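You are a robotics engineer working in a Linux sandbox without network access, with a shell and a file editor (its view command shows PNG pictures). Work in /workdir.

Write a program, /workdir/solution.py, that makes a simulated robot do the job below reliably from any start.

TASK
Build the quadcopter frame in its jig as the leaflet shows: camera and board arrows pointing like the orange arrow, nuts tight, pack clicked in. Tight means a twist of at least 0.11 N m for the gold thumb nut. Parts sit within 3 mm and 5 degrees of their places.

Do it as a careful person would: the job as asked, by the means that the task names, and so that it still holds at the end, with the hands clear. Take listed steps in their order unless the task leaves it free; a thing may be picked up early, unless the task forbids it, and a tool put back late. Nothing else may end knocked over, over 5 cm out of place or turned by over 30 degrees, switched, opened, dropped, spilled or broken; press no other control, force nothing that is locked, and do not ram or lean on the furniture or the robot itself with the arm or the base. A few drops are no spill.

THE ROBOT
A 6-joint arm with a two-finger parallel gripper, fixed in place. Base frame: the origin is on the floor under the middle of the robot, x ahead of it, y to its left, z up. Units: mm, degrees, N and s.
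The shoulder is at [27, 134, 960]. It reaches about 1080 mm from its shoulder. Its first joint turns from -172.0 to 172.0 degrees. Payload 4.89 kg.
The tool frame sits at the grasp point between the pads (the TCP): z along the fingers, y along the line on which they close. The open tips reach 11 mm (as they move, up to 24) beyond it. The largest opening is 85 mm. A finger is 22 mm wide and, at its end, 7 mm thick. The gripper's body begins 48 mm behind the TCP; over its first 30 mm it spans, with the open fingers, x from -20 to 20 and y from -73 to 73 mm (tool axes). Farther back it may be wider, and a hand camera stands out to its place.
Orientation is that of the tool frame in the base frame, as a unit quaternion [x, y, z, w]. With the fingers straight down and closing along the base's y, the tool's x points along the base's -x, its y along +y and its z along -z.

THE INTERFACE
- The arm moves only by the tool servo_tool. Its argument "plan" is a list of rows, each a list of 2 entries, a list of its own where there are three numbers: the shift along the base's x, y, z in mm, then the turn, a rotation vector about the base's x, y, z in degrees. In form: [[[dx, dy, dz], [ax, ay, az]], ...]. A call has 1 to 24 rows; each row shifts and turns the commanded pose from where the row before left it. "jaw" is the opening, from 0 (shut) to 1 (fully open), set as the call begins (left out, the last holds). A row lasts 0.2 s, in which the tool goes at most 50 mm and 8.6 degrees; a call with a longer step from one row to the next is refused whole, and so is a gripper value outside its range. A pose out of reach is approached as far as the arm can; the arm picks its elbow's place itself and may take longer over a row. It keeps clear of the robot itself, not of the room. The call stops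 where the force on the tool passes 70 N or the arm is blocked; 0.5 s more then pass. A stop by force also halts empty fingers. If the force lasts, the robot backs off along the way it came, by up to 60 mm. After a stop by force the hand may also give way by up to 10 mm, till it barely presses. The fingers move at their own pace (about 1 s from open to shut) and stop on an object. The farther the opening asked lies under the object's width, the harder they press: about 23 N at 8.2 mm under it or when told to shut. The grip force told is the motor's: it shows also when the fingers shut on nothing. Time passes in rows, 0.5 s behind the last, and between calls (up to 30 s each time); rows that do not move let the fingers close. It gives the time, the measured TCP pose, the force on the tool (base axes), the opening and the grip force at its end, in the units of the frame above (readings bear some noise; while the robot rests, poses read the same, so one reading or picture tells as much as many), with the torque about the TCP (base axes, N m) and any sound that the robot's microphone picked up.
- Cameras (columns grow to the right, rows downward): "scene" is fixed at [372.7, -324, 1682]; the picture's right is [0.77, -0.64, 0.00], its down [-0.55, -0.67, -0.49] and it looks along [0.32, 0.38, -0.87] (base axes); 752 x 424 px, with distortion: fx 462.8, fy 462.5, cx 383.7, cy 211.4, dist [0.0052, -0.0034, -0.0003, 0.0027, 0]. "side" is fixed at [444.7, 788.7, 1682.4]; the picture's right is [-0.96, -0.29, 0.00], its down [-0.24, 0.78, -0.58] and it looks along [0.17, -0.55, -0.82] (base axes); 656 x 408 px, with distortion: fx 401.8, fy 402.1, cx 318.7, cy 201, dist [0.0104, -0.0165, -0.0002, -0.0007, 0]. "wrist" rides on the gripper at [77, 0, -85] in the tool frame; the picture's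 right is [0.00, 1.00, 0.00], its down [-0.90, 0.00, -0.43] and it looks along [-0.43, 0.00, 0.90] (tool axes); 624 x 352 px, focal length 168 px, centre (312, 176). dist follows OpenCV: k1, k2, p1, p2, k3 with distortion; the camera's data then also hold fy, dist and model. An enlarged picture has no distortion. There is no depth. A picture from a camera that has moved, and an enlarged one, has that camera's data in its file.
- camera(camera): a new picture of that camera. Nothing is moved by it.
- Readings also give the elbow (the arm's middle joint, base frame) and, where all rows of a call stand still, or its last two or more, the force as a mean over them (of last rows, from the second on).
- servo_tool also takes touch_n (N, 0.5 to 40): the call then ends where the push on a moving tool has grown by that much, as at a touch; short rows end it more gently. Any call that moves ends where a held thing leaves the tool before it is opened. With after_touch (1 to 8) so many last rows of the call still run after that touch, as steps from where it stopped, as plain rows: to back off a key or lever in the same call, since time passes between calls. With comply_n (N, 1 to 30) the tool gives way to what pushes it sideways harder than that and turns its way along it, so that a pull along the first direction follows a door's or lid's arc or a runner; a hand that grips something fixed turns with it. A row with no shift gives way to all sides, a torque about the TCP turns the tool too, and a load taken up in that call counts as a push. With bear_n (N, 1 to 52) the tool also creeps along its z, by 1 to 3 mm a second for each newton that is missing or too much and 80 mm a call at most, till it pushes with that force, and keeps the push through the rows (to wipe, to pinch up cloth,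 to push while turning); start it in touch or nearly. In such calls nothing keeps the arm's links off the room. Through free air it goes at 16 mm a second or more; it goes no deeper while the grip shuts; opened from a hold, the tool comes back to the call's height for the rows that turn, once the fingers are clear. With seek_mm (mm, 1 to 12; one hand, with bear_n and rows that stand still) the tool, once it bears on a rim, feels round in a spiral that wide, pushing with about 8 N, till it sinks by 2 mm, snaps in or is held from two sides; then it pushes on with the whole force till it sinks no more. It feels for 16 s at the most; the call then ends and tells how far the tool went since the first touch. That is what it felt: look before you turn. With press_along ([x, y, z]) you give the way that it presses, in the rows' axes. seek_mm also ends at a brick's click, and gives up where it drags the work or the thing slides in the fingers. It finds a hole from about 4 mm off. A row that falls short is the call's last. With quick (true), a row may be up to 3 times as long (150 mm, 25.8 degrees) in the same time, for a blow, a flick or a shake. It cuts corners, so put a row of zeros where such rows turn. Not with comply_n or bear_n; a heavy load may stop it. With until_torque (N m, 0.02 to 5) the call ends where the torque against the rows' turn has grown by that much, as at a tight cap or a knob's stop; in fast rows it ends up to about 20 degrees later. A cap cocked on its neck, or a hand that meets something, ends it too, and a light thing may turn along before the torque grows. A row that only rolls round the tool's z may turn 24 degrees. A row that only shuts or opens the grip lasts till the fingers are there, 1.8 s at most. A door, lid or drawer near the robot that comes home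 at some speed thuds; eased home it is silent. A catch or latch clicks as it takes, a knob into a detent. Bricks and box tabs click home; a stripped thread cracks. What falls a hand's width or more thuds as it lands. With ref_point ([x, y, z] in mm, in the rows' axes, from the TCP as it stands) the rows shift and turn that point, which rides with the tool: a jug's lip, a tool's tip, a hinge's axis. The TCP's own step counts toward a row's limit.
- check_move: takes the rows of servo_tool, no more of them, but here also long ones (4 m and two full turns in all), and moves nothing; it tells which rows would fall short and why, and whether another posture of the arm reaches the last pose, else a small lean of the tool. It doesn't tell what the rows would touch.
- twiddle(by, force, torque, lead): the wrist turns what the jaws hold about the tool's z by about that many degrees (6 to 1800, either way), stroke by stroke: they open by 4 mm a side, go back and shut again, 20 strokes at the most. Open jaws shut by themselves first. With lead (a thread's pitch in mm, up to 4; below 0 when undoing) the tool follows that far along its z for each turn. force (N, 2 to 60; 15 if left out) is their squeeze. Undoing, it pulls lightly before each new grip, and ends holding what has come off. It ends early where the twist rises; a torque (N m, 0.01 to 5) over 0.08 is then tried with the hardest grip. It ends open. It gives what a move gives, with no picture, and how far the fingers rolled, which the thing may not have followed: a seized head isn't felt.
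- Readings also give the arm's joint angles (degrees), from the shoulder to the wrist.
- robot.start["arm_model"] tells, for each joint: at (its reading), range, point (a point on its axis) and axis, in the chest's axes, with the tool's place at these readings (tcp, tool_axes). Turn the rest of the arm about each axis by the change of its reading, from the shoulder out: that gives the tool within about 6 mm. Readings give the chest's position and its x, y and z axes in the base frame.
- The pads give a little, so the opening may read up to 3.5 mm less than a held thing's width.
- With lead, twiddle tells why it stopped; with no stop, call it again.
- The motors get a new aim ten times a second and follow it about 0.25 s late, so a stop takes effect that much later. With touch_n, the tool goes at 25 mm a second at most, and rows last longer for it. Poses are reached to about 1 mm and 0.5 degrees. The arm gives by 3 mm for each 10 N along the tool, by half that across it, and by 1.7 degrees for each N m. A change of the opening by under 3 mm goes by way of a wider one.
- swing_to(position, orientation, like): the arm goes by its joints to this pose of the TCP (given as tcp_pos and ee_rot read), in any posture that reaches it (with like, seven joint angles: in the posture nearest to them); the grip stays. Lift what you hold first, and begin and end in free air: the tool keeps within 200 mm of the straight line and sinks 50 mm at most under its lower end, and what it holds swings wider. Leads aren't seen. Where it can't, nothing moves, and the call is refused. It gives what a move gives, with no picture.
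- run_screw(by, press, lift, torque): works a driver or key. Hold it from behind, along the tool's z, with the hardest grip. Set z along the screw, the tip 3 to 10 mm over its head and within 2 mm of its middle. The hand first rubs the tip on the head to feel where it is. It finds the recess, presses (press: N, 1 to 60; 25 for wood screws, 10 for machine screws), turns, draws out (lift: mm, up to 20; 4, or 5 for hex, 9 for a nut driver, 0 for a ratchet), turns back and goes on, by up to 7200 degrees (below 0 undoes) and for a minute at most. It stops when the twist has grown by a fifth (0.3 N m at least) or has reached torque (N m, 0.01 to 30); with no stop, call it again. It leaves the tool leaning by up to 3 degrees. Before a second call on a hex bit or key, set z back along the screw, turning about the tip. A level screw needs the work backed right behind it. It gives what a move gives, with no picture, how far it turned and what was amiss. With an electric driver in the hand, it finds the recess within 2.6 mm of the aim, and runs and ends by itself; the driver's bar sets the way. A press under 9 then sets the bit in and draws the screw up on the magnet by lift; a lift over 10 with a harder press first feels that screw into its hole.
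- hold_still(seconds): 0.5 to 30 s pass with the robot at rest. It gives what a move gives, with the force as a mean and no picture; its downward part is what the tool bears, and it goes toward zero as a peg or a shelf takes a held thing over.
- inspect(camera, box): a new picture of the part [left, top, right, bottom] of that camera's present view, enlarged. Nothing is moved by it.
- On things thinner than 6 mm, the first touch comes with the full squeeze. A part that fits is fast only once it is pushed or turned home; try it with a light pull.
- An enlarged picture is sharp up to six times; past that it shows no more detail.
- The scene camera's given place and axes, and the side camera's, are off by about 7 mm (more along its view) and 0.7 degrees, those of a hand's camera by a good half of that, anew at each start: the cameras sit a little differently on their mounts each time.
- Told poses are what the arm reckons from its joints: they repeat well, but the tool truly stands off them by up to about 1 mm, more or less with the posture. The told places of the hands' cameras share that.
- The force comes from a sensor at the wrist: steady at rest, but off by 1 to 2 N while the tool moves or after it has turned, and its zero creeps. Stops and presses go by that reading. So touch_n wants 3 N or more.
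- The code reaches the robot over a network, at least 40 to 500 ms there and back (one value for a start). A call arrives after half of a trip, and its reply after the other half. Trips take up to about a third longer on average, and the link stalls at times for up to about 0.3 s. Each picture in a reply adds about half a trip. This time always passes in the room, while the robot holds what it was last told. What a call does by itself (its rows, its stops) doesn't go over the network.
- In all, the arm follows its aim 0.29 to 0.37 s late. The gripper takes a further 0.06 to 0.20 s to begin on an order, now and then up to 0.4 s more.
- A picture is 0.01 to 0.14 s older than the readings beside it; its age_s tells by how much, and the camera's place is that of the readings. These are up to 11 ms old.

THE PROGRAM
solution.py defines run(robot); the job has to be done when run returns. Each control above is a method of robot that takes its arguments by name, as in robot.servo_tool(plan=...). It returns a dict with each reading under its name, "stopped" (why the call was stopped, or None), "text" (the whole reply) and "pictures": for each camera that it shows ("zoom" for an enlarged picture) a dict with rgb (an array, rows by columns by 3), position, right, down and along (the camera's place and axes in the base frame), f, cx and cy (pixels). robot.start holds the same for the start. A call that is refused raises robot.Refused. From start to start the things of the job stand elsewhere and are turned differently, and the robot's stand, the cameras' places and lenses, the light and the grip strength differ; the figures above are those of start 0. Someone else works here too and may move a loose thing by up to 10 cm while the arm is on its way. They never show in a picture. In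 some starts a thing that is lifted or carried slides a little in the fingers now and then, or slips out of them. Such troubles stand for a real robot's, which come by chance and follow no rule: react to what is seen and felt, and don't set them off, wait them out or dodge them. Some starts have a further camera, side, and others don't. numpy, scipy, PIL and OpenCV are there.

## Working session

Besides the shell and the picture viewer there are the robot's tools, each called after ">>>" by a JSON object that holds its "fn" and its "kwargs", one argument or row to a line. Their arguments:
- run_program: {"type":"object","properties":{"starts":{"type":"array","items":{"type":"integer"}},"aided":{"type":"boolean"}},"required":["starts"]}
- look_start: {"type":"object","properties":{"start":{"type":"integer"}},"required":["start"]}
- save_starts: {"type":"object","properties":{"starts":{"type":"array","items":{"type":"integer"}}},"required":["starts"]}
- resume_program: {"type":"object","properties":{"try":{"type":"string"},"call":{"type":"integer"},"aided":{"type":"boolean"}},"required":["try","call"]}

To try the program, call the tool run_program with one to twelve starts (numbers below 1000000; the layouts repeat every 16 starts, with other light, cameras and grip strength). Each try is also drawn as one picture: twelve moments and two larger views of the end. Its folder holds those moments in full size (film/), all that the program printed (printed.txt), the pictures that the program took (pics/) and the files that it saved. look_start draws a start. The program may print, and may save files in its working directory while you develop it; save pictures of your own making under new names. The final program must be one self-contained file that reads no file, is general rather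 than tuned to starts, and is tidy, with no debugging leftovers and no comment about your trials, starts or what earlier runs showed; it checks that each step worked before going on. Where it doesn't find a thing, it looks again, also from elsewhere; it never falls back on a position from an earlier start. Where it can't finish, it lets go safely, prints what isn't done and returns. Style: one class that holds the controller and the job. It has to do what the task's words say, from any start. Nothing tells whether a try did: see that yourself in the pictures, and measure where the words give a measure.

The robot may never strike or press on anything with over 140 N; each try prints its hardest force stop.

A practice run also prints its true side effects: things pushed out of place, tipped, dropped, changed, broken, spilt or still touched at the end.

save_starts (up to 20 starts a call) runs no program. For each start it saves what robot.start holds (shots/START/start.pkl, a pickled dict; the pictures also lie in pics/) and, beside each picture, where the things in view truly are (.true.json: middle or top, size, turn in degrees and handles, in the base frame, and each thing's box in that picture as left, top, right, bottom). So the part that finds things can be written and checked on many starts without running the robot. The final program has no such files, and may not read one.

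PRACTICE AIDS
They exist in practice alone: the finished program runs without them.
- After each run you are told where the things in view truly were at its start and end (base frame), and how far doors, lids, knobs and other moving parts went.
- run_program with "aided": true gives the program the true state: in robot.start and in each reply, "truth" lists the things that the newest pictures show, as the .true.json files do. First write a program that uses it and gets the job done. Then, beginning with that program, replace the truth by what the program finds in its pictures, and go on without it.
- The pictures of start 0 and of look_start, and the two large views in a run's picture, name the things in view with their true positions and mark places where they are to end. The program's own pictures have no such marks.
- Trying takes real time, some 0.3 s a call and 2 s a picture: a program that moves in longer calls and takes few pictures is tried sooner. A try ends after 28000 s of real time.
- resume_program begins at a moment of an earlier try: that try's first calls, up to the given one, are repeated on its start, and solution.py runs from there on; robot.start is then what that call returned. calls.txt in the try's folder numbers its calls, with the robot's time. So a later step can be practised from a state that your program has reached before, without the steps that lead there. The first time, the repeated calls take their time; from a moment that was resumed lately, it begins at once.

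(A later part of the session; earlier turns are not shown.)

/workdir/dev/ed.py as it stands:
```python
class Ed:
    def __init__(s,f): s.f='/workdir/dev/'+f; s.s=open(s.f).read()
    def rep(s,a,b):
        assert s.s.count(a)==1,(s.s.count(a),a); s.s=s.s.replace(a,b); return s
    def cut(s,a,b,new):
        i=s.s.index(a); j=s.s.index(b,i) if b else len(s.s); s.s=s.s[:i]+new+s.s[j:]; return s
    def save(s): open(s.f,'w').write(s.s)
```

```bash
cd /workdir/dev; wc -l s*.py tail_dev.py build.py lib.py ed.py; cat s0_head.py s1_geom.py s2_shape.py
```

```text
    9 s0_head.py
   70 s1_geom.py
  295 s2_shape.py
  174 s3_see.py
  158 s4_find.py
  127 s5_hand.py
  515 s6_class.py
  160 s7_job.py
    7 sv.py
  108 tail_dev.py
   13 build.py
   99 lib.py
    7 ed.py
 1742 total
import itertools
import math
from types import SimpleNamespace

import cv2
import numpy as np
from scipy.spatial import ConvexHull
from scipy.spatial.transform import Rotation

# ---------------------------------------------------------------- geometry

X, Y, Z = np.eye(3)


def unit(v):
    v = np.asarray(v, float)
    return v / (np.linalg.norm(v, axis=-1, keepdims=True) + 1e-12)


def turn(vector):
    """Rotation matrix of a rotation vector in degrees."""
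    return cv2.Rodrigues(np.radians(np.asarray(vector, float)))[0]


def turn_of(matrix):
    """Rotation vector, in degrees, of a rotation matrix or a pose."""
    return Rotation.from_matrix(matrix[:3, :3]).as_rotvec(degrees=True)


def pose(place=(0, 0, 0), rot=(0, 0, 0)):
    """4 x 4 pose from a place and a rotation (matrix or vector in degrees)."""
    T = np.eye(4)
    T[:3, :3] = rot if np.ndim(rot) == 2 else turn(rot)
    T[:3, 3] = place
    return T


def inv(T):
    return pose(-T[:3, :3].T @ T[:3, 3], T[:3, :3].T)


def carry(T, points):
    return np.asarray(points, float) @ T[:3, :3].T + T[:3, 3]


def shifted(T, by):
    return pose(T[:3, 3] + by, T[:3, :3])


def nudged(T, step, about):
    """T shifted by step[:3] and turned by step[3:] about a point, in the outer axes."""
    R = turn(step[3:])
    return pose(about + step[:3] + R @ (T[:3, 3] - about), R @ T[:3, :3])


def angle(a, b):
    return math.degrees(math.acos(np.clip(unit(a) @ unit(b), -1, 1)))


def wrap(degrees):
    return (degrees + 180) % 360 - 180


def heading(v):
    return math.degrees(math.atan2(v[1], v[0]))


def swing(a, b):
    """The least rotation that takes direction a to direction b."""
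    axis = np.cross(a, b)
    if np.linalg.norm(axis) < 1e-9:
        axis = np.cross(a, X if abs(unit(a)[0]) < .9 else Y)
    return turn(unit(axis) * angle(a, b))


def apart(A, B):
    """Distance and angle between two poses."""
    return np.linalg.norm(A[:3, 3] - B[:3, 3]), np.linalg.norm(turn_of(A @ inv(B)))

# ---------------------------------------------------------------- shapes
# A piece is (edges, solids, skin). An edge row holds a point, its tangent, the normals of the two
# faces that meet there, its rounding radius, the length it stands for, and for the flank of a
# rod the side it is on. A solid is a convex set of planes; the skin is a cloud of surface points.

FACES = 10


def edge(a, b, n1, n2, radius=0., side=0., weight=1., step=2.):
    a, b = np.asarray(a, float), np.asarray(b, float)
    length = np.linalg.norm(b - a)
    n = max(1, int(length / step + .437))
    at = a + (np.arange(n)[:, None] + .5) / n * (b - a)
    rest = np.r_[unit(b - a), n1, n2, radius, weight * length / n, side]
    return np.c_[at, np.tile(rest, (n, 1))]


def hull(points):
    """Planes (normal, offset) of the convex hull of some points, padded to FACES rows."""
    planes = ConvexHull(points).equations
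    planes = planes[np.unique(planes.round(3) + 0., axis=0, return_index=True)[1]]
    return planes[np.arange(FACES) % len(planes)]


def ring(radius, x=0., y=0., n=16):
    a = np.arange(n) * 2 * np.pi / n
    return np.c_[x + radius * np.cos(a), y + radius * np.sin(a)]


def mirrored(half):
    """Closed outline from its half with y >= 0, given from +x to -x."""
    return list(half) + [(x, -y) for x, y in half[::-1] if y]


def quartered(quarter):
    """Closed outline from its first quadrant, given from +x to +y."""
    return mirrored(list(quarter) + [(-x, y) for x, y in quarter[::-1]])


def at_height(outline, z):
    return np.c_[np.asarray(outline, float), np.full(len(outline), float(z))]


def mark(outline, z, facing=Z, weight=1., step=2.):
    """A printed outline, or the rim of a hole, on a level face."""
    p = at_height(outline, z)
    rows = [edge(a, b, facing, facing, weight=weight, step=step) for a, b in zip(p, np.roll(p, -1, 0))]
    return np.vstack(rows), [], np.zeros((0, 3))


def slab(outline, z0, z1, cores=None, weight=1., step=2., foot=1.):
    """An upright prism; cores are convex outlines that fill it, where it isn't convex itself."""
    low, high = at_height(outline, z0), at_height(outline, z1)
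    rows, skin = [], []
    for a, b, c, d in zip(low, np.roll(low, -1, 0), high, np.roll(high, -1, 0)):
        out = unit(np.cross(b - a, Z))
        rows += [edge(a, b, -Z, out, weight=weight * foot, step=step), edge(c, d, Z, out, weight=weight, step=step)]
        skin += [np.linspace(p, q, int(np.linalg.norm(b - a) / 3) + 2) for p, q in ((a, b), (c, d))]
    corner = low[:, :2].min(0)
    grid = np.mgrid[corner[0] + 2:low[:, 0].max():5, corner[1] + 2:low[:, 1].max():5].reshape(2, -1).T
    contour = low[:, :2].astype(np.float32)
    grid = grid[[cv2.pointPolygonTest(contour, tuple(map(float, g)), False) > 0 for g in grid]]
    solids = [hull(np.r_[at_height(c, z0), at_height(c, z1)]) for c in cores or [outline]]
    return np.vstack(rows), solids, np.vstack(skin + [at_height(grid, z1)])


def block(xs, ys, zs, radius=0., weight=1., step=2., foot=1.):
    """A box with rounded edges."""
    low, high = np.sort([xs, ys, zs], axis=1).T.astype(float)
    axes, rows = np.eye(3), []
    for k, s, t in itertools.product(range(3), (-1, 1), (-1, 1)):
        i, j = (k + 1) % 3, (k + 2) % 3
        a = low + radius
        a[i] = high[i] - radius if s > 0 else a[i]
        a[j] = high[j] - radius if t > 0 else a[j]
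        b = a.copy()
        b[k] = high[k] - radius
        under = (s * axes[i] + t * axes[j])[2] < 0
        rows.append(edge(a, b, s * axes[i], t * axes[j], radius, 0, weight * (foot if under else 1), step))
    lines = [np.linspace(a, b, int((b - a) / 3.5) + 2) for a, b in zip(low, high)]
    grid = np.stack(np.meshgrid(*lines), -1).reshape(-1, 3)
    skin = grid[((grid == low) | (grid == high)).any(1)]
    return np.vstack(rows), [hull(lattice(*zip(low + .3 * radius, high - .3 * radius)))], skin


def rod(radius, z0, z1, x=0., y=0., ends=(1., 1.), weight=1., step=2.):
    """An upright cylinder; ends weighs its lower and upper rim."""
    rows = [edge((x, y, z0), (x, y, z1), 0 * Z, 0 * Z, radius, side, weight, step) for side in (-1, 1)]
    n = max(12, int(6.3 * radius / step))
    out = at_height(ring(1, n=n), 0)
    for z, facing, share in ((z0, -Z, ends[0]), (z1, Z, ends[1])):
        rest = np.tile([0, weight * share * 6.3 * radius / n, 0], (n, 1))
        rows.append(np.c_[radius * out + (x, y, z), np.cross(Z, out), np.tile(facing, (n, 1)), out, rest])
    core = ring(radius, x, y, 8)
    skin = [at_height(ring(radius, x, y, max(4, int(2 * radius))), z) for z in np.linspace(z0, z1, int((z1 - z0) / 3) + 2)]
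    skin += [at_height(ring(r, x, y, 8), z1) for r in np.arange(radius - 4, 0, -4)]
    return np.vstack(rows), [hull(np.r_[at_height(core, z0), at_height(core, z1)])], np.vstack(skin)


def moved_solids(T, solids):
    normals = solids[..., :3] @ T[:3, :3].T
    return np.concatenate([normals, solids[..., 3:] - (normals @ T[:3, 3])[..., None]], -1)


def moved(T, piece):
    rows, solids, skin = piece
    rows = np.c_[carry(T, rows[:, :3]), (rows[:, 3:12].reshape(-1, 3) @ T[:3, :3].T).reshape(-1, 9), rows[:, 12:]]
    return rows, [moved_solids(T, s) for s in solids], carry(T, skin)


def way(tint="dark", spots=(), leans=((0, 0, 0),), lifts=(0,)):
    """How a thing may lie: the spots that then show its tint, its turns at rest, its heights over the table."""
    return SimpleNamespace(tint=tint, spots=np.reshape(spots, (-1, 3)), leans=leans, lifts=lifts)


def rests(skin):
    """The directions, in a body's own frame, that may point up when it lies on a flat face."""
    k = np.arange(1500) + .5
    z = 1 - k / 750
    ups = np.r_[np.eye(3), -np.eye(3), np.c_[np.sqrt(1 - z * z)[:, None] * np.c_[np.cos(2.4 * k), np.sin(2.4 * k)], z]]
    heights = ((skin.mean(0) - skin[ConvexHull(skin).vertices]) @ ups.T).max(0)
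    return ups[heights <= np.where(ups @ ups.T > .975, heights, np.inf).min(1)]


def shape(pieces, *ways, period=360, slack=(9, 9, 9, 12, 12, 12), sinks=()):
    """A thing's model. It looks the same after a turn by period degrees; sinks are the rims of its countersinks."""
    rows = np.vstack([p[0] for p in pieces])
    skin = np.vstack([p[2] for p in pieces])
    middle = (skin.min(0) + skin.max(0)) / 2
    form = SimpleNamespace(edges=rows[rows[:, 13] > 0], solids=np.array([s for p in pieces for s in p[1]]), skin=skin,
                           middle=middle, reach=np.linalg.norm(skin - middle, axis=1).max(), rests=rests(skin),
                           ways=list(ways) or [way()], period=period, slack=slack, underside=None)
    form.toppled = way(form.ways[-1].tint, form.ways[-1].spots, [turn_of(swing(up, Z)) for up in form.rests], (0, 6))
    if sinks:
        rims = np.vstack([mark(rim, 0, -Z)[0] for rim in sinks])
        form.underside = SimpleNamespace(edges=rims, solids=form.solids, middle=middle)
    return form


def lattice(*axes):
    return np.array(list(itertools.product(*axes)), float)


def corners(x, y):
    return [(x, y), (-x, y), (-x, -y), (x, -y)]


def oblong(x0, x1, y0, y1):
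    return [(x1, y1), (x0, y1), (x0, y0), (x1, y0)]


def arrow(tail, neck, tip, shaft, head, y=0.):
    return [(a, y + b) for a, b in mirrored([(tip, 0), (neck, head), (neck, shaft), (tail, shaft)])]


POSTS, STUDS = corners(70, 21), corners(15.25, 15.25)
FIXED = (20, 20, 1, .1, .1, 6)
PLATE = way("dark", lattice((-72, -30, 0, 30, 72), (-12, 12), (3,)),
            lattice((-28, -14, 0, 14, 28), (-19, -12, -6, 0, 6, 12, 19), (0,)), (0, 6, 17))
FLAT = [(0, 0, 0), (-15, 0, 0), (15, 0, 0), (0, -15, 0), (0, 15, 0)]
TUBES = lattice((-3, 3), (-24, -14, 14, 24), (12, 26))


def frame_plate(window):
    outline = quartered([(82, 24), (78, 28), (58, 28), (50, 24), (40, 24), (32, 28)])
    cores = [corners(82, 24), corners(32, 28), oblong(58, 78, -28, 28), oblong(-78, -58, -28, 28)]
    opening = np.array(quartered([(8, 5), (6.8, 7.8), (4, 9)]))
    return [slab(outline, 0, 3, cores, step=3)] + [mark(opening + (x, 0), 3, weight=1.5) for x in (-window, window)]


def bottom_plate():
    return shape(frame_plate(46)
                 + [rod(1.85, 3, 45, x, y, (0, 0), .7) for x, y in POSTS]
                 + [rod(1.3, 3, 35, x, y, (0, 0), .5) for x, y in STUDS]
                 + [rod(1.5, 3, 7, x, y, (0, 0), .3) for x, y in corners(24, 24)], PLATE, period=180)


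def clip_plate():
    return shape(frame_plate(56)
                 + [mark(ring(2.55, x, y, 12), 3, weight=2.5) for x, y in POSTS]
                 + [mark(corners(31, 15), 3.1, weight=.7, step=3)]
                 + [block((s * 22, s * 34), (t * 17.5, t * 20.3), (3, 11), .8, .4, 3) for s, t in corners(1, 1)]
                 + [block((s * 36.4, s * 39.4), (-12, 12), (3, 14), .8, .4, 3) for s in (-1, 1)], PLATE, period=180)


def motor_arm():
    """Its origin is where the frame's middle comes to lie, its x runs out to the motor."""
    pad = [tuple(p) for p in ring(16, 110)[:6]]
    bar, neck = [(81.6, 5.95), (44, 7.93), (16.7, 6.95), (9.7, 0)], [(98, 10.3)]
    cores = [mirrored(bar), mirrored(neck + bar[:1]), ring(16, 110, 0, 8)]
    return shape([slab(mirrored(pad + neck + bar), 0, 5, cores),
                  mark(ring(1.8, 21.57, 0, 12), 5, weight=3), mark(ring(1.8, 34, 0, 12), 5, weight=3),
                  block((67.7, 79.4), (-3.5, 3.5), (5, 6.8), 0, .6, foot=0),
                  rod(14.3, 5, 22.5, 110, 0, (.3, 1.5)), rod(5.5, 22.5, 24.5, 110, 0, (0, .5), .5),
                  rod(2.45, 25, 39, 110, 0, (0, 1), .7)],
                 way("copper", np.tile(at_height(ring(10, 110, n=8), 22), (2, 1)),
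                     lattice((-24, 0, 24), (-12, -6, 0, 6, 12), (0,)), (0, 6, 15)),
                 way("dark", np.r_[lattice(range(16, 100, 10), (0,), (3,)), lattice((101, 110, 119), (-8, 0, 8), (10, 18))],
                     [turn_of(turn((0, a, 0)) @ turn((b, 0, 0))) for a in (-12, -6, 0) for b in (-93, 93)], (0, 6)))


def clamp_plate():
    pieces = [slab(quartered([(32, 19), (29.66, 24.66), (24, 27)]), 0, 3, [quartered([(32, 19), (24, 27)])])]
    for z, facing in ((0, -Z), (3, Z)):
        pieces += [mark(ring(1.9, x, y, 12), z, facing, 2.5) for x, y in STUDS] + [mark(ring(8, n=24), z, facing)]
    return shape(pieces, way("red", lattice((-24, -10, 10, 24), (-20, -8, 8, 20), (3,)), FLAT, (0, 6, 17)), period=180)


def board(tint, *chips):
    pieces = [slab(quartered([(20, 16), (18.83, 18.83), (16, 20)]), 3.2, 4.8, [quartered([(20, 16), (16, 20)])]),
              mark(arrow(-2.8, 5.9, 16.1, 2.6, 7.1), 4.8, weight=2.5, step=1.5)]
    for x, y in STUDS:
        pieces += [rod(3.8, 0, 7.6, x, y, (.3, .6), .8), mark(ring(1.77, x, y, 12), 8, weight=1.5)]
    return shape(pieces + [block(xs, ys, (4.8, 6.1), 0, .5, foot=.5) for xs, ys in chips],
                 way(tint, lattice((-8, -4, 8, 14), (-8.5, 8.5), (4.8,)), FLAT, (0, 6, 15)))


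def mount_frame():
    pieces = []
    for s in (-1, 1):
        pieces += [rod(5.1, .5, 32.9, 0, s * 21, (.6, 2), step=1.5),
                   block((-5, 5), (s * 9.8, s * 17.3), (3.6, 29.1), 1.7, .6),
                   mark(ring(2.37, 0, s * 21, 12), 33, weight=3), mark(ring(2.37, 0, s * 21, 12), 0, -Z, 3)]
    return pieces


def camera_mount():
    lens = pose((0, 0, 16.6), (0, 90, 0))
    return shape(mount_frame() + [block((-9, 9), (-9.75, 9.75), (7, 25.5), 1.2),
                                  moved(lens, rod(5.4, 9, 16, ends=(0, 0))),
                                  moved(lens, rod(6.9, 16, 21.7, ends=(.5, .5)))],
                 way("orange", TUBES, FLAT + [(0, a, 0) for a in (-90, -35, 45, 70)], (0, 6)))


def aerial_mount():
    whip = pose((0, 0, 10.5), (0, -60, 0))
    return shape(mount_frame() + [block((-5, 5), (-9.7, 9.7), (4.2, 21.4), 1.2, .7),
                                  moved(whip, rod(2.05, 5, 52, ends=(0, 0))),
                                  moved(whip, rod(7.8, 54.8, 63.5, ends=(.5, .5))),
                                  moved(whip, rod(5.3, 52, 66, ends=(.3, .3), weight=.3))],
                 way("blue", TUBES, lattice((-12, 0, 12), (-45, -33, -20, 0), (0,)), (0, 6)))


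def thumb_nut():
    return shape([rod(8, .5, 10.5, step=1.2), mark(ring(2.25, n=12), 11, weight=2), mark(ring(2.25, n=12), 0, -Z, 2)],
                 way("yellow", np.tile(at_height(ring(5, n=6), 8), (4, 1)), lattice((0, 30, 90), (0,), (0,)), (0, 6, 15)),
                 sinks=[ring(3.05, n=24)])


def pack():
    label = oblong(-30, 30, 4, 26)
    return shape([block((-36, 36), (-17, 17), (0, 30), 2.5)]
                 + [moved(pose(rot=(90, 0, 0)), mark(label, s * 17.1, s * Z, .7)) for s in (-1, 1)],
                 way("yellow", lattice(range(-30, 31, 12), (-10, 0, 10), (29,)), FLAT, (0, 6)), period=180)


def jig():
    """Its origin lies on the middle of its plate, its x runs along the orange arrow."""
    pieces = [block((-107.8, 107.8), (-99.8, 99.8), (-6, 0), 1.8, .4, 5, 0),
              mark(arrow(-27, 0, 27, 6.8, 18.9, -74), 0, weight=1.5, step=3)]
    pieces += [mark(ring(4.05, x, y, 12), .3, weight=1.5) for x, y in corners(100, 92)]
    pieces += [rod(11.95, 0, 12.4, x, y, (.3, 1.5), step=3) for x, y in corners(77.78, 77.78)]
    pieces += [block((s * 62, s * 78), (t * 28.7, t * 35), (0, 14.8), 1.2, .7, 3, .3) for s, t in corners(1, 1)]
    for s in (-1, 1):
        pieces += [block((s * 50, s * 81.8), (-18, 18), (0, 9.7), 1.2, .7, 3, .3),
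                   block((s * 82.8, s * 89.9), (-18, 18), (0, 14.8), 1.2, .7, 3, .3)]
    return shape(pieces, way("orange", lattice(range(-20, 20, 6), (-74,), (0,))), slack=(20, 20, 10, .1, .1, 6))


def tray(x, y, rests):
    """A flat tray with some rests on it, each given by its middle, its half sizes and its height."""
    return shape([slab(corners(x, y), -6, 0, step=6, foot=0)]
                 + [slab(oblong(a - da, a + da, b - db, b + db), 0, h, step=3, foot=0) for a, b, da, db, h in rests],
                 slack=FIXED)


def leaflet():
    sheet = pose((0, 0, 3), (60, 0, 0))
    return shape([moved(sheet, slab(oblong(-210, 210, 0, 297), -2, 0, step=8, foot=0)),
                  slab(oblong(-210, 210, 0, 160), 0, 3, step=40, weight=0)], slack=FIXED)


def all_shapes():
    return {"jig": jig(), "leaflet": leaflet(),
            "arm tray": tray(130, 98, [(x, y, dx, dy, 10) for x in (-96, -32, 32, 96)
                                       for y, dx, dy in ((40, 12, 9), (-30, 11, 4))]),
            "plate tray": tray(201, 39, [(x, 0, 5, 20, 12) for x in (-150.5, -55.5, 55.5, 150.5)]),
            "board tray": tray(140, 112, [(x, y, 1.5, 1.5, 9) for x in (-110, 15) for y in (4, -38)]
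                               + [(-13, -15, 2, 6, 20)]),
            "bottom": bottom_plate(), "arm": motor_arm(), "clamp": clamp_plate(),
            "blue": board("navy", ((-15.5, -8.5), (-6, 6))),
            "green": board("green", ((-16, -6), (-5, 5)), ((-2, 2), (10, 14))),
            "purple": board("purple", ((-15.5, -6.5), (-8, 8)), ((-2.5, 6.5), (-14, -10))),
            "camera": camera_mount(), "aerial": aerial_mount(), "clip": clip_plate(), "nut": thumb_nut(), "pack": pack()}
```

```bash
cd /workdir/dev; cat s3_see.py
```

```text
# ---------------------------------------------------------------- fitting shapes to pictures

def make_view(rgb, camera, f, cx, cy, blockers=None):
    """A picture with the pose of its camera and the solids that stand before it."""
    return SimpleNamespace(rgb=rgb, camera=camera, f=f, c=np.array([cx, cy], float), slopes={}, tints={},
                           size=np.array(rgb.shape[1::-1]), blockers=blockers, fresh=np.ones(rgb.shape[:2], np.float32))


def project(view, points):
    p = (points - view.camera[:3, 3]) @ view.camera[:3, :3]
    return view.c + view.f * p[..., :2] / np.maximum(p[..., 2:], 1.)


def rays(view, pixels):
    p = (np.asarray(pixels, float) - view.c) / view.f
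    return unit(np.concatenate([p, np.ones(p.shape[:-1] + (1,))], -1) @ view.camera[:3, :3].T)


def on_level(view, pixels, z):
    """Where the rays through some pixels meet the height z."""
    d = rays(view, pixels)
    return view.camera[:3, 3] + d * (z - view.camera[2, 3]) / np.minimum(d[..., 2:], -1e-3)


def slopes(view, level):
    """Colour gradients of a picture, on a scale that evens out light and dark; level 2 halves it, and so on."""
    if level not in view.slopes:
        image = np.log(view.rgb.astype(np.float32) + 30)
        if level > 1:
            image = cv2.resize(image, None, fx=1 / level, fy=1 / level, interpolation=cv2.INTER_AREA)
        image = cv2.GaussianBlur(image, (0, 0), .8 if level == 1 else .6)
        view.slopes[level] = [cv2.Sobel(image, cv2.CV_32F, k, 1 - k, scale=1 / 8) for k in (1, 0)]
    return view.slopes[level]


def hidden(points, eye, solids, skin=.25):
    """Which points have one of the solids, less its outermost skin, between them and the eye."""
    result = np.zeros(len(points), bool)
    if solids is None or not len(solids) or not len(points):
        return result
    planes = solids.reshape(-1, 4).astype(np.float32)
    at_eye = (planes[:, :3] @ eye + planes[:, 3] + skin).astype(np.float32)[:, None]
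    at_point = planes[:, :3] @ points.T.astype(np.float32) + planes[:, 3:] + np.float32(skin)
    cross = at_point / (at_point - at_eye + np.float32(1e-9))
    size = (len(solids), FACES, len(points))
    enter = np.where(at_point > 0, np.where(at_eye > 0, np.float32(2), cross), np.float32(0)).reshape(size).max(1)
    leave = np.where((at_point <= 0) & (at_eye > 0), cross, np.float32(1)).reshape(size).min(1)
    return (enter < leave).any(0)


def contour(rows, eye):
    """The point of each edge that shows as a line from the eye, and how much that line counts."""
    at, tangent, n1, n2, radius, weight, side = (rows[:, :3], rows[:, 3:6], rows[:, 6:9], rows[:, 9:12],
                                                 rows[:, 12], rows[:, 13], rows[:, 14])
    sight = unit(eye - at)
    front1, front2 = (n1 * sight).sum(1) > .02, (n2 * sight).sum(1) > .02
    across = np.cross(tangent, sight)
    foreshortened = np.linalg.norm(across, axis=1)
    across = unit(across)
    outward = np.where(side != 0, side, np.sign((across * (n1 + n2)).sum(1)))
    crease = front1 & front2
    offset = np.where(crease[:, None], unit(n1 + n2), across * outward[:, None])
    weight = weight * foreshortened * (front1 | front2 | (side != 0)) * np.where(crease & (radius > .3), .3, 1)
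    return at + radius[:, None] * offset, weight


def outline_in(view, form, T, others=None, every=1):
    """The edge points of a shape at pose T that a view can show: rows, points, pixels, normals, weights."""
    rows = np.arange(0, len(form.edges), every)
    eye = view.camera[:3, 3]
    own_eye = carry(inv(T), eye)
    own, weight = contour(form.edges[rows], own_eye)
    points = carry(T, own)
    pixels = project(view, points)
    keep = (weight > 0) & (pixels > 3).all(1) & (pixels < view.size - 3).all(1)
    keep[keep] = ~hidden(own[keep], own_eye, form.solids)
    for solids in (view.blockers, others):
        keep[keep] = ~hidden(points[keep], eye, solids, -.3 if solids is view.blockers else .4)
    rows, points, pixels = rows[keep], points[keep], pixels[keep]
    along = unit(project(view, points + .1 * form.edges[rows, 3:6] @ T[:3, :3].T) - pixels)
    return rows, points, pixels, np.c_[-along[:, 1], along[:, 0]], weight[keep] * every


def edge_evidence(view, pixels, normals, level, reach):
    """Up to four image edges that cross each normal: their offsets in pixels and their strengths, 0 to 1."""
    steps = np.arange(-reach - 1, reach + 2, dtype=np.float32)
    where = (pixels[:, None] / level - .5 + steps[:, None] * normals[:, None]).astype(np.float32)
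    gx, gy = (cv2.remap(g, where, None, cv2.INTER_LINEAR) for g in slopes(view, level))
    nx, ny = (normals[:, k, None, None].astype(np.float32) for k in (0, 1))
    across, along = ((gx * nx + gy * ny) ** 2).sum(2), ((gy * nx - gx * ny) ** 2).sum(2)
    size = np.sqrt(across)
    before, here, after = size[:, :-2], size[:, 1:-1], size[:, 2:]
    strength = (across / (across + 4 * along + .028 ** 2))[:, 1:-1] * ((here >= before) & (here > after))
    strength *= cv2.remap(view.fresh, (where[:, 1:-1] + .5) * level - .5, None, cv2.INTER_NEAREST)
    offset = steps[1:-1] + np.clip(.5 * (after - before) / (2 * here - before - after + 1e-9), -.5, .5)
    best = np.argsort(-strength * (1 + .1 * np.minimum(here, 1)), axis=1)[:, :4]
    return np.take_along_axis(offset, best, 1) * level, np.take_along_axis(strength, best, 1)


def pull(view, points, normals):
    """How far each point's image goes along its normal, in pixels, per mm that the point moves."""
    R = view.camera[:3, :3]
    p = (points - view.camera[:3, 3]) @ R
    return np.c_[normals, -(normals * p[:, :2]).sum(1) / p[:, 2]] @ R.T * (view.f / p[:, 2:])


def measure(view, form, T, span, others=None, every=1):
    """Edge candidates within span mm of a shape's outline, in mm, and how a move of the shape shifts that outline."""
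    centre = carry(T, form.middle)
    depth = (centre - view.camera[:3, 3]) @ view.camera[:3, 2]
    if depth < 20:
        return None
    rows, points, pixels, normals, weight = outline_in(view, form, T, others, every)
    if len(rows) < 6:
        return None
    scale = view.f / depth
    level = 1 if span * scale < 11 else 2 if span * scale < 24 else 4
    offset, strength = edge_evidence(view, pixels, normals, level, max(3, int(span * scale / level)))
    g = pull(view, points, normals) / scale
    return SimpleNamespace(offset=offset / scale, strength=strength, weight=weight, grain=np.full(len(rows), level / scale),
                           J=np.c_[g, np.radians(np.cross(points - centre, g))], rows=rows, points=points)


def joined(items):
    return SimpleNamespace(**{k: np.concatenate([getattr(m, k) for m in items]) for k in vars(items[0])})


def matches(m, shift, blur):
    """For each outline point, once shifted: the offset of its likeliest image edge and that edge's merit."""
    merit = m.strength * np.exp(-.5 * (m.offset - shift[:, None]) ** 2 / (blur ** 2 + (.8 * m.grain[:, None]) ** 2))
    pick = np.arange(len(shift)), merit.argmax(1)
    return m.offset[pick], merit[pick]


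def settle(m, J, blurs, stiffness, rest):
    """Robust least squares for the step that lays the outline on image edges, with a spring towards rest."""
    step = np.zeros(J.shape[1])
    for blur in blurs:
        offset, merit = matches(m, J @ step, blur)
        w = m.weight * merit / (blur ** 2 + (.8 * m.grain) ** 2) / 20
        H = J.T @ (J * w[:, None]) + stiffness
        step = np.linalg.solve(H, J.T @ (w * offset) + stiffness @ rest)
    return step, H


def fit(form, T, views, span=4., slack=(10, 10, 10, 15, 15, 15), others=None, finest=.6, axes=np.eye(3)):
    """Refine the pose of a shape. slack tells how well it is known along and about the axes (mm, degrees)."""
    first, both = T, np.kron(np.eye(2), axes)
    stiffness = both @ np.diag(1 / np.square(slack, dtype=float)) @ both.T
    while True:
        last = span <= finest
        found = [measure(v, form, T, max(span, .6), others, 2 if span > 2 else 1) for v in views]
        found = [m for m in found if m]
        if not found:
            return SimpleNamespace(T=T, score=0., seen=0., doubt=99.)
        m, centre = joined(found), carry(T, form.middle)
        rest = np.r_[carry(first, form.middle) - centre, turn_of(first @ inv(T))]
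        step, H = settle(m, m.J, span * np.array([.5, .5, .4, .33, .27, .22]) * (.5 if last else 1), stiffness, rest)
        T = nudged(T, step, centre)
        if last:
            merit = matches(m, m.J @ step, .15)[1]
            lengthwise = abs(form.edges[m.rows, 3]) > .8
            shares = [(merit[k] @ m.weight[k] + .3) / (m.weight[k].sum() + 1) for k in (lengthwise, ~lengthwise)]
            return SimpleNamespace(T=T, score=float(np.sqrt(np.prod(shares))), seen=float(m.weight.sum()),
                                   doubt=float(np.sqrt(np.trace(np.linalg.inv(H)[:3, :3]))))
        span *= .6


def sunk(form, T, views):
    """How strongly some views speak for (above 0) or against the countersinks being on the underside at pose T."""
    facing = [v for v in views if unit(v.camera[:3, 3] - T[:3, 3]) @ T[:3, 2] < -.3]
    found = [m for m in (measure(v, form.underside, T, 1) for v in facing) if m]
    return sum((matches(m, 0 * m.weight, .1)[1] - .28) @ m.weight for m in found)
```

```bash
cd /workdir/dev; cat s4_find.py s5_hand.py
```

```text
# ---------------------------------------------------------------- finding things anywhere
# Pictures are swept through a grid of cells over the table. Each cell gathers how well the views
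# show an edge of each direction, and each colour, there; a shape is then slid over that grid.

CELL, BINS, LAYERS = 3., 8, 24

# Hue and its tolerance in degrees, and the least saturation.
COLOURS = {"red": (4, 14, .45), "orange": (22, 11, .45), "yellow": (45, 12, .3), "green": (150, 40, .25),
           "blue": (218, 16, .55), "navy": (226, 20, .3), "purple": (272, 22, .3)}
TINTS = list(COLOURS) + ["dark", "copper"]


def tints(rgb):
    """How much each pixel is of each tint, 0 to 1."""
    hue, saturation, value = cv2.split(cv2.cvtColor(rgb.astype(np.float32) + 1, cv2.COLOR_RGB2HSV))
    maps = [np.clip(1.5 - abs(wrap(hue - h)) / dh, 0, 1) * np.clip((saturation - s) / .1 + .5, 0, 1)
            for h, dh, s in COLOURS.values()]
    glare = np.clip(1.5 - abs(hue - 57) / 7, 0, 1) * np.clip((saturation - .12) / .1, 0, 1) * (value > 215)
    maps[TINTS.index("yellow")] = np.maximum(maps[TINTS.index("yellow")], glare)
    dark = np.clip((.8 - value / np.percentile(value[::4, ::4], 60)) / .2, 0, 1) * np.clip((.55 - saturation) / .1, 0, 1)
    copper = np.clip(1.5 - abs(wrap(hue - 20)) / 18, 0, 1) * np.clip((saturation - .25) / .15, 0, 1)
    return maps + [cv2.dilate(m.astype(np.float32), np.ones((n, n))) for m, n in ((dark, 3), (copper, 5))]


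def edge_maps(rgb, fresh):
    """How clearly an edge of each direction runs near each pixel, less what mere texture would give."""
    image = cv2.GaussianBlur(np.log(rgb.astype(np.float32) + 30), (0, 0), .7)
    gx, gy = (cv2.Sobel(image, cv2.CV_32F, k, 1 - k, scale=1 / 8) for k in (1, 0))
    xx, xy, yy = (cv2.GaussianBlur((a * b).sum(2), (0, 0), .7) for a, b in ((gx, gx), (gx, gy), (gy, gy)))
    power = xx + yy + .025 ** 2
    near = cv2.getStructuringElement(cv2.MORPH_ELLIPSE, (5, 5))
    maps = [cv2.dilate(np.maximum(((xx - yy) * math.cos(a) + 2 * xy * math.sin(a)) / power, 0) ** 3 * fresh, near)
            for a in np.arange(BINS) * 2 * math.pi / BINS]
    texture = .5 * sum(maps) / BINS
    return [np.maximum(m - texture, 0) for m in maps]


def sweep(views, low, high, floor):
    """The grid of evidence between two corners: layers of height, channels, rows, columns."""
    low, high = np.asarray(low[:2], float), np.asarray(high[:2], float)
    size = tuple(int(n) for n in (high - low) / CELL + 1)
    total = np.zeros((LAYERS, size[1], size[0], BINS + len(TINTS) + 1), np.float32)
    for view in views:
        eye = view.camera[:3, 3]
        ground = on_level(view, np.array(corners(.5, .5)) * view.size + view.size / 2, floor)[:, :2]
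        a, b = np.maximum(ground.min(0), low - 60), np.minimum(ground.max(0), high + 60)
        if (b - a < 20).any():
            continue
        xs, ys = np.meshgrid(np.arange(a[0], b[0]), np.arange(a[1], b[1]))
        pixels = project(view, np.dstack([xs, ys, 0 * xs + floor])).astype(np.float32)
        blur = max(.3, .4 * view.f / (eye[2] - floor))
        flat = cv2.remap(cv2.GaussianBlur(view.rgb, (0, 0), blur), pixels - .5, None, cv2.INTER_LINEAR,
                         borderMode=cv2.BORDER_REFLECT)
        inside = ((pixels > 3) & (pixels < view.size - 3)).all(2).astype(np.float32)
        fresh = cv2.remap(view.fresh, pixels - .5, None, cv2.INTER_NEAREST)
        maps = edge_maps(flat, fresh) + [m * fresh for m in tints(flat)] + [1]
        stack = np.dstack([cv2.blur(m * inside, (3, 3)) for m in maps])
        for layer in range(LAYERS):
            k = (eye[2] - floor) / (eye[2] - floor - layer * CELL)
            to_flat = np.c_[np.eye(2) * k * CELL, eye[:2] + k * (low - eye[:2]) - a]
            total[layer] += cv2.warpAffine(stack, to_flat, size, flags=cv2.INTER_NEAREST | cv2.WARP_INVERSE_MAP)
    grid = [(255 * t[..., :-1] / (t[..., -1:] + .1)).astype(np.uint16).transpose(2, 0, 1) for t in total]
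    return SimpleNamespace(cells=np.array(grid), corner=np.r_[low, floor])


def stencil(form, R, count=56):
    """Some edge points of a shape that is turned by R and seen from above, and their tangents."""
    T = pose(-R @ form.middle, R)
    T[2, 3] = -(form.skin @ R[2]).min()
    above = make_view(np.zeros((2000, 2000, 0)), pose((0, -300 * (form.reach > 250), 1500), (180, 0, 0)), 1500, 1000, 1000)
    rows, points, _, _, weight = outline_in(above, form, T)
    weight = weight * (points[:, 2] < (LAYERS - 1) * CELL)
    pick = np.searchsorted(weight.cumsum(), (np.arange(count) + .5) / count * weight.sum())
    return T, points[pick], form.edges[rows[pick], 3:6] @ R.T


def slide(grid, form, how, count):
    """The likeliest poses of a shape in a grid, among the ways in which it may lie."""
    layers, channels, height, width = grid.cells.shape
    margin = int(form.reach / CELL + 2) * (width + 1)
    used = grid.cells[:, list(range(BINS)) + [BINS + TINTS.index(how.tint)]]
    flat = np.pad(used.reshape(layers, BINS + 1, -1), ((0, 0), (0, 0), (margin, margin)))
    best, which, poses = np.zeros(height * width, np.uint16), np.zeros(height * width, np.int32), []
    for lean in how.leans:
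        T, points, tangents = stencil(form, turn(lean))
        points = np.r_[points, carry(T, how.spots)]
        for yaw in np.linspace(0, form.period, int(form.period * form.reach / 320) + 4, endpoint=False):
            R = turn(yaw * Z)
            t = tangents @ R.T
            bins = np.round((np.arctan2(t[:, 1], t[:, 0]) / math.pi + .5) * BINS).astype(int) % BINS
            channel = list(bins) + [BINS] * len(how.spots)
            for lift in how.lifts:
                cell = np.round((points @ R.T + lift * Z) / CELL).astype(int)
                score = np.zeros_like(best)
                for c, z, at in zip(channel, cell[:, 2].clip(0, layers - 1), margin + cell[:, 1] * width + cell[:, 0]):
                    score += flat[z, c, at:at + len(score)]
                np.putmask(which, score > best, len(poses))
                np.maximum(best, score, out=best)
                poses.append(pose(lift * Z, R) @ T)
    best, found = best.reshape(height, width).astype(float), []
    for _ in range(count):
        y, x = np.unravel_index(best.argmax(), best.shape)
        found.append(shifted(poses[which[y * width + x]], grid.corner + (x * CELL, y * CELL, 0)))
        for r, share in ((2, 0), (int(form.reach * .6 / CELL) + 2, .93)):
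            best[max(y - r, 0):y + r + 1, max(x - r, 0):x + r + 1] *= share
    return found


def tinted(form, how, T, views):
    """How well a shape at pose T stands out by its tint, 0 to 1: its spots show it and its surroundings don't."""
    inner, outer = [], []
    for view in views:
        if how.tint not in view.tints:
            view.tints.update(zip(TINTS, ((255 * m).astype(np.uint8) for m in tints(view.rgb))))
        skin = project(view, carry(T, form.skin))
        rim = cv2.convexHull(skin.astype(np.float32))[:, 0]
        scale = view.f / np.linalg.norm(carry(T, form.middle) - view.camera[:3, 3])
        halo = np.vstack([rim + unit(rim - skin.mean(0)) * out * scale for out in (6, 14)])
        for pixels, samples in ((project(view, carry(T, how.spots)), inner), (halo, outer)):
            x, y = pixels[((pixels > 0) & (pixels < view.size)).all(1)].astype(int).T
            samples += list(view.tints[how.tint][y, x] / 255)
    if not inner or not outer:
        return 1.
    return min(1, np.mean(inner) / .5) * min(1, 1.25 - 1.25 * np.mean(outer) * (how.tint not in ("navy", "dark")))


def claim(views, form, T, whole=False):
    """Mark the outline of a known thing in some views, or the whole of it, so that it counts less for others."""
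    for view in views:
        if whole:
            cv2.fillConvexPoly(view.fresh, cv2.convexHull(project(view, carry(T, form.skin)).astype(np.int32)), .2)
            continue
        _, _, pixels, normals, _ = outline_in(view, form, T)
        along = normals[:, ::-1] * (4, -4)
        cv2.polylines(view.fresh, np.stack([pixels - along, pixels + along], 1).astype(np.int32), False, .2, 4)


def nearest_views(views, form, T, count=4):
    """The views that hold most of a shape."""
    def worth(view):
        pixels = project(view, carry(T, form.skin[::7]))
        share = ((pixels > 0) & (pixels < view.size)).all(1).mean()
        return share * view.f / np.linalg.norm(carry(T, form.middle) - view.camera[:3, 3])
    return [v for v in sorted(views, key=worth, reverse=True)[:count] if worth(v) > 0]


def search(grid, form, views, tries, others=None, toppled=False):
    """Fits of a shape at its likeliest places in a grid, the best first, each with its merit."""
    fits = []
    for how, T in [(how, T) for how in form.ways + [form.toppled] * toppled for T in slide(grid, form, how, tries)]:
        near = nearest_views(views, form, T)
        found = fit(form, T, near, 6, form.slack, others, 1.5)
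        if found.score > .25:
            found = max(found, fit(form, found.T, near, 4, form.slack, others, 1.5), key=lambda f: f.score)
        found.merit = found.score * tinted(form, how, found.T, near) * min(1, found.seen / form.reach / 4)
        fits.append(found)
    return sorted(fits, key=lambda f: -f.merit)

# ---------------------------------------------------------------- the arm and its hand

DOWN = np.diag([-1., 1., -1.])
OPEN = 85.2
MOUNT = pose((77, 0, -85), turn((0, -25.44, 0)) @ turn((0, 0, 90)))
SHOULDER = np.array([60., 0., 960.])
FARTHEST = 1090
STEEPEST = 47


def tip(width):
    """How far the finger tips reach past the TCP at an opening."""
    return 24.5 - 13 * ((width - 10) / 75) ** 2


def lean_of(T):
    return angle(T[:3, 2], -Z)


def backed(T, by):
    return shifted(T, -by * T[:3, 2])


def posture(T):
    """The arm's first and last joint angles for a tool pose, whether it reaches it, and points along its wrist."""
    axis = T[:3, 2]
    wrist = T[:3, 3] - 242 * axis
    out = wrist - SHOULDER
    first = heading(out) - math.degrees(math.asin(133 / max(math.hypot(*out[:2]), 134)))
    side = turn(first * Z) @ Y
    link = unit(np.cross(axis, side))
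    last = math.degrees(math.atan2(-np.cross(link, T[:3, 0]) @ axis, -link @ T[:3, 0]))
    knee = wrist - 100 * link
    stretch = np.linalg.norm(knee - 133 * side - SHOULDER)
    return SimpleNamespace(first=first, last=last, stretch=stretch,
                           within=250 < stretch < 806 and abs(last) < 167 and abs(axis @ side) < .87,
                           joints=np.array([wrist + 70 * axis, wrist, wrist - 45 * axis, knee, knee - 120 * side]))


def between(A, B, step, turn_step=8.):
    """Tool poses from A to B, A left out. The hand spins the way round that its last joint allows."""
    leans, spins = [], []
    for T in (A, B):
        lean, arm = swing(-Z, T[:3, 2]), posture(T)
        leans.append(turn_of(lean))
        spins.append(arm.first - arm.last + wrap(heading(-lean.T @ T[:3, 0]) - arm.first + arm.last))
    sweep_angle = abs(spins[1] - spins[0]) + np.linalg.norm(leans[1] - leans[0])
    n = max(1, math.ceil(max(apart(A, B)[0] / step, sweep_angle / turn_step) - 1e-6))
    ways = zip(*(np.linspace(*ends, n + 1)[1:] for ends in ((A[:3, 3], B[:3, 3]), leans, spins)))
    return [pose(place, turn(lean) @ turn(spin * Z) @ DOWN) for place, lean, spin in ways]


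def hand_boxes(shut, opened):
    """What the hand sweeps as it comes in and shuts: rows of x from, x to, |y| from, |y| to, front z, margin."""
    end, inner, outer = tip(shut), shut / 2 + 1.5, opened / 2
    return np.array([[-10, 10, inner, outer + 7, end, 1], [-7.5, 7.5, inner, outer + 14, end - 4, 1.5],
                     [-19, 19, inner - 2, outer + 31, end - 33, 3], [-20, 20, 0, 73, -46, 4],
                     [-42, 42, 0, 45, -85, 5], [-58, -35, 0, 20, -76, 5], [40, 97, 0, 18, -64, 5]])


def room(T, boxes, points, floor):
    """How far the hand at pose T may advance along its z before it meets the floor or one of the points."""
    if T[2, 2] > -.3:
        return -99.
    lowest = np.minimum(boxes[:, 0] * T[2, 0], boxes[:, 1] * T[2, 0]) - boxes[:, 3] * abs(T[2, 1]) + boxes[:, 4] * T[2, 2]
    free = (T[2, 3] + lowest.min() - floor) / -T[2, 2]
    x, y, z = ((points - T[:3, 3]) @ T[:3, :3]).T
    near = (abs(x) < 105) & (abs(y) < 80) & (z > -250)
    x, y, z = x[near], abs(y[near]), z[near]
    for x0, x1, y0, y1, front, margin in boxes:
        under = (x > x0 - margin) & (x < x1 + margin) & (y >= y0) & (y < y1 + margin)
        free = min(free, z[under].min(initial=999) - front)
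    high = points[points[:, 2] > floor + 90]
    if np.linalg.norm(high[:, None] - posture(T).joints, axis=2).min(initial=999) < 72:
        return -99.
    return free


def hand_solids(width):
    """The parts of the hand that stand in the wrist camera's view, in the tool frame."""
    end, half = tip(width), width / 2
    spans = [((-21, 21), (-75, 75), (-120, -46))]
    for s in (-1, 1):
        spans += [((-11, 11), (s * half, s * (half + 7)), (end - 38, end + .5)),
                  ((-8, 8), (s * (half + 7), s * (half + 14)), (end - 38, end - 4)),
                  ((-20, 20), (s * (half - 2), s * (half + 33)), (-50, end - 35))]
    return np.array([hull(lattice(*span)) for span in spans])


def grips(spots, axes, width, depths, pitches, cost=0., fitting=True):
    """Tool poses, in a part's frame, that hold it across an axis with the finger tips level with a spot.

    depths are the least and the wished reach of the tips past that spot; only a fitting grip builds the part in.
    """
    found = []
    for spot, axis, side, pitch in itertools.product(spots, axes, (1, -1), sorted({wrap(s * p) for p in pitches for s in (1, -1)})):
        y = side * axis
        z = turn(pitch * y) @ (-X if axis[2] else -Z)
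        found.append(SimpleNamespace(T=pose(spot - z * tip(width), np.c_[np.cross(y, z), y, z]), width=width, pitch=abs(pitch),
                                     least=depths[0], depth=depths[1], fitting=fitting and abs(pitch) <= 30,
                                     cost=cost + abs(spot[0] - spots[0][0]) / 25))
    return found


def all_grips():
    slight, any_pitch = (0, 12, 24), range(0, 181, 15)
    level = [turn(a * Z) @ X for a in range(0, 180, 15)]
    plate = grips([(x, 0, 1.5) for x in (0, -10, 10, -20, 20)], [Y], 56, (.3, 5), slight, .5)
    flat_board = grips([(0, 0, 4)], [X, Y], 40, (1, 3.5), slight)
    mount = (grips([(0, 0, 21)], [Y], 52.2, (-2, 8), any_pitch)
             + grips([(0, y, 17) for y in (-23, 23)], [X], 10.2, (0, 8), any_pitch, 2, False)
             + grips([(0, y, 16.7) for y in (-21, 21)], [Z], 32.5, (0, 6), any_pitch, 2, False))
    nut = grips([(0, 0, 5.5)], level, 16, (-1.5, 4.3), any_pitch)
    for grip in nut:
        grip.fitting = grip.pitch == 0
    return {"bottom": plate + [g for s in (-15.25, 15.25) for spot, axis in (((s, 0, 20), Y), ((0, s, 20), X))
                               for g in grips([spot], [axis], 33.5, (0, 9), (0, 15, 30), 1.2)],
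            "clip": plate + grips([(0, 0, 10)], [X], 78.8, (0, 6), slight, 1)
            + [g for x in (-28, 28) for g in grips([(x, 0, 8)], [Y], 40.6, (0, 4), slight, 1.6)],
            "blue": flat_board, "green": flat_board, "purple": flat_board, "camera": mount, "aerial": mount, "nut": nut,
            "clamp": grips([(0, 0, 1.5)], [Y], 54, (.3, 4), slight) + grips([(0, 0, 1.5)], [X], 64, (.3, 4), slight, .3),
            "arm": grips([(x, 0, 2.5) for x in (44, 37, 52, 60)], [Y], 15.6, (.3, 2.5), slight)
            + grips([(110, 0, 15)], level[::2], 28.6, (-1, 6), any_pitch, 1, False)
            + grips([(55, 0, 2.5)], [Z], 5, (0, 5), any_pitch, 2, False),
            "pack": grips([(0, 0, 18)], [Y], 34, (0, 9), any_pitch) + grips([(0, 0, 15)], [X], 72, (-4, 6), any_pitch, 1, False)
            + grips([(0, 0, 15)], [Z], 30, (-4, 6), any_pitch, 1, False)}
```

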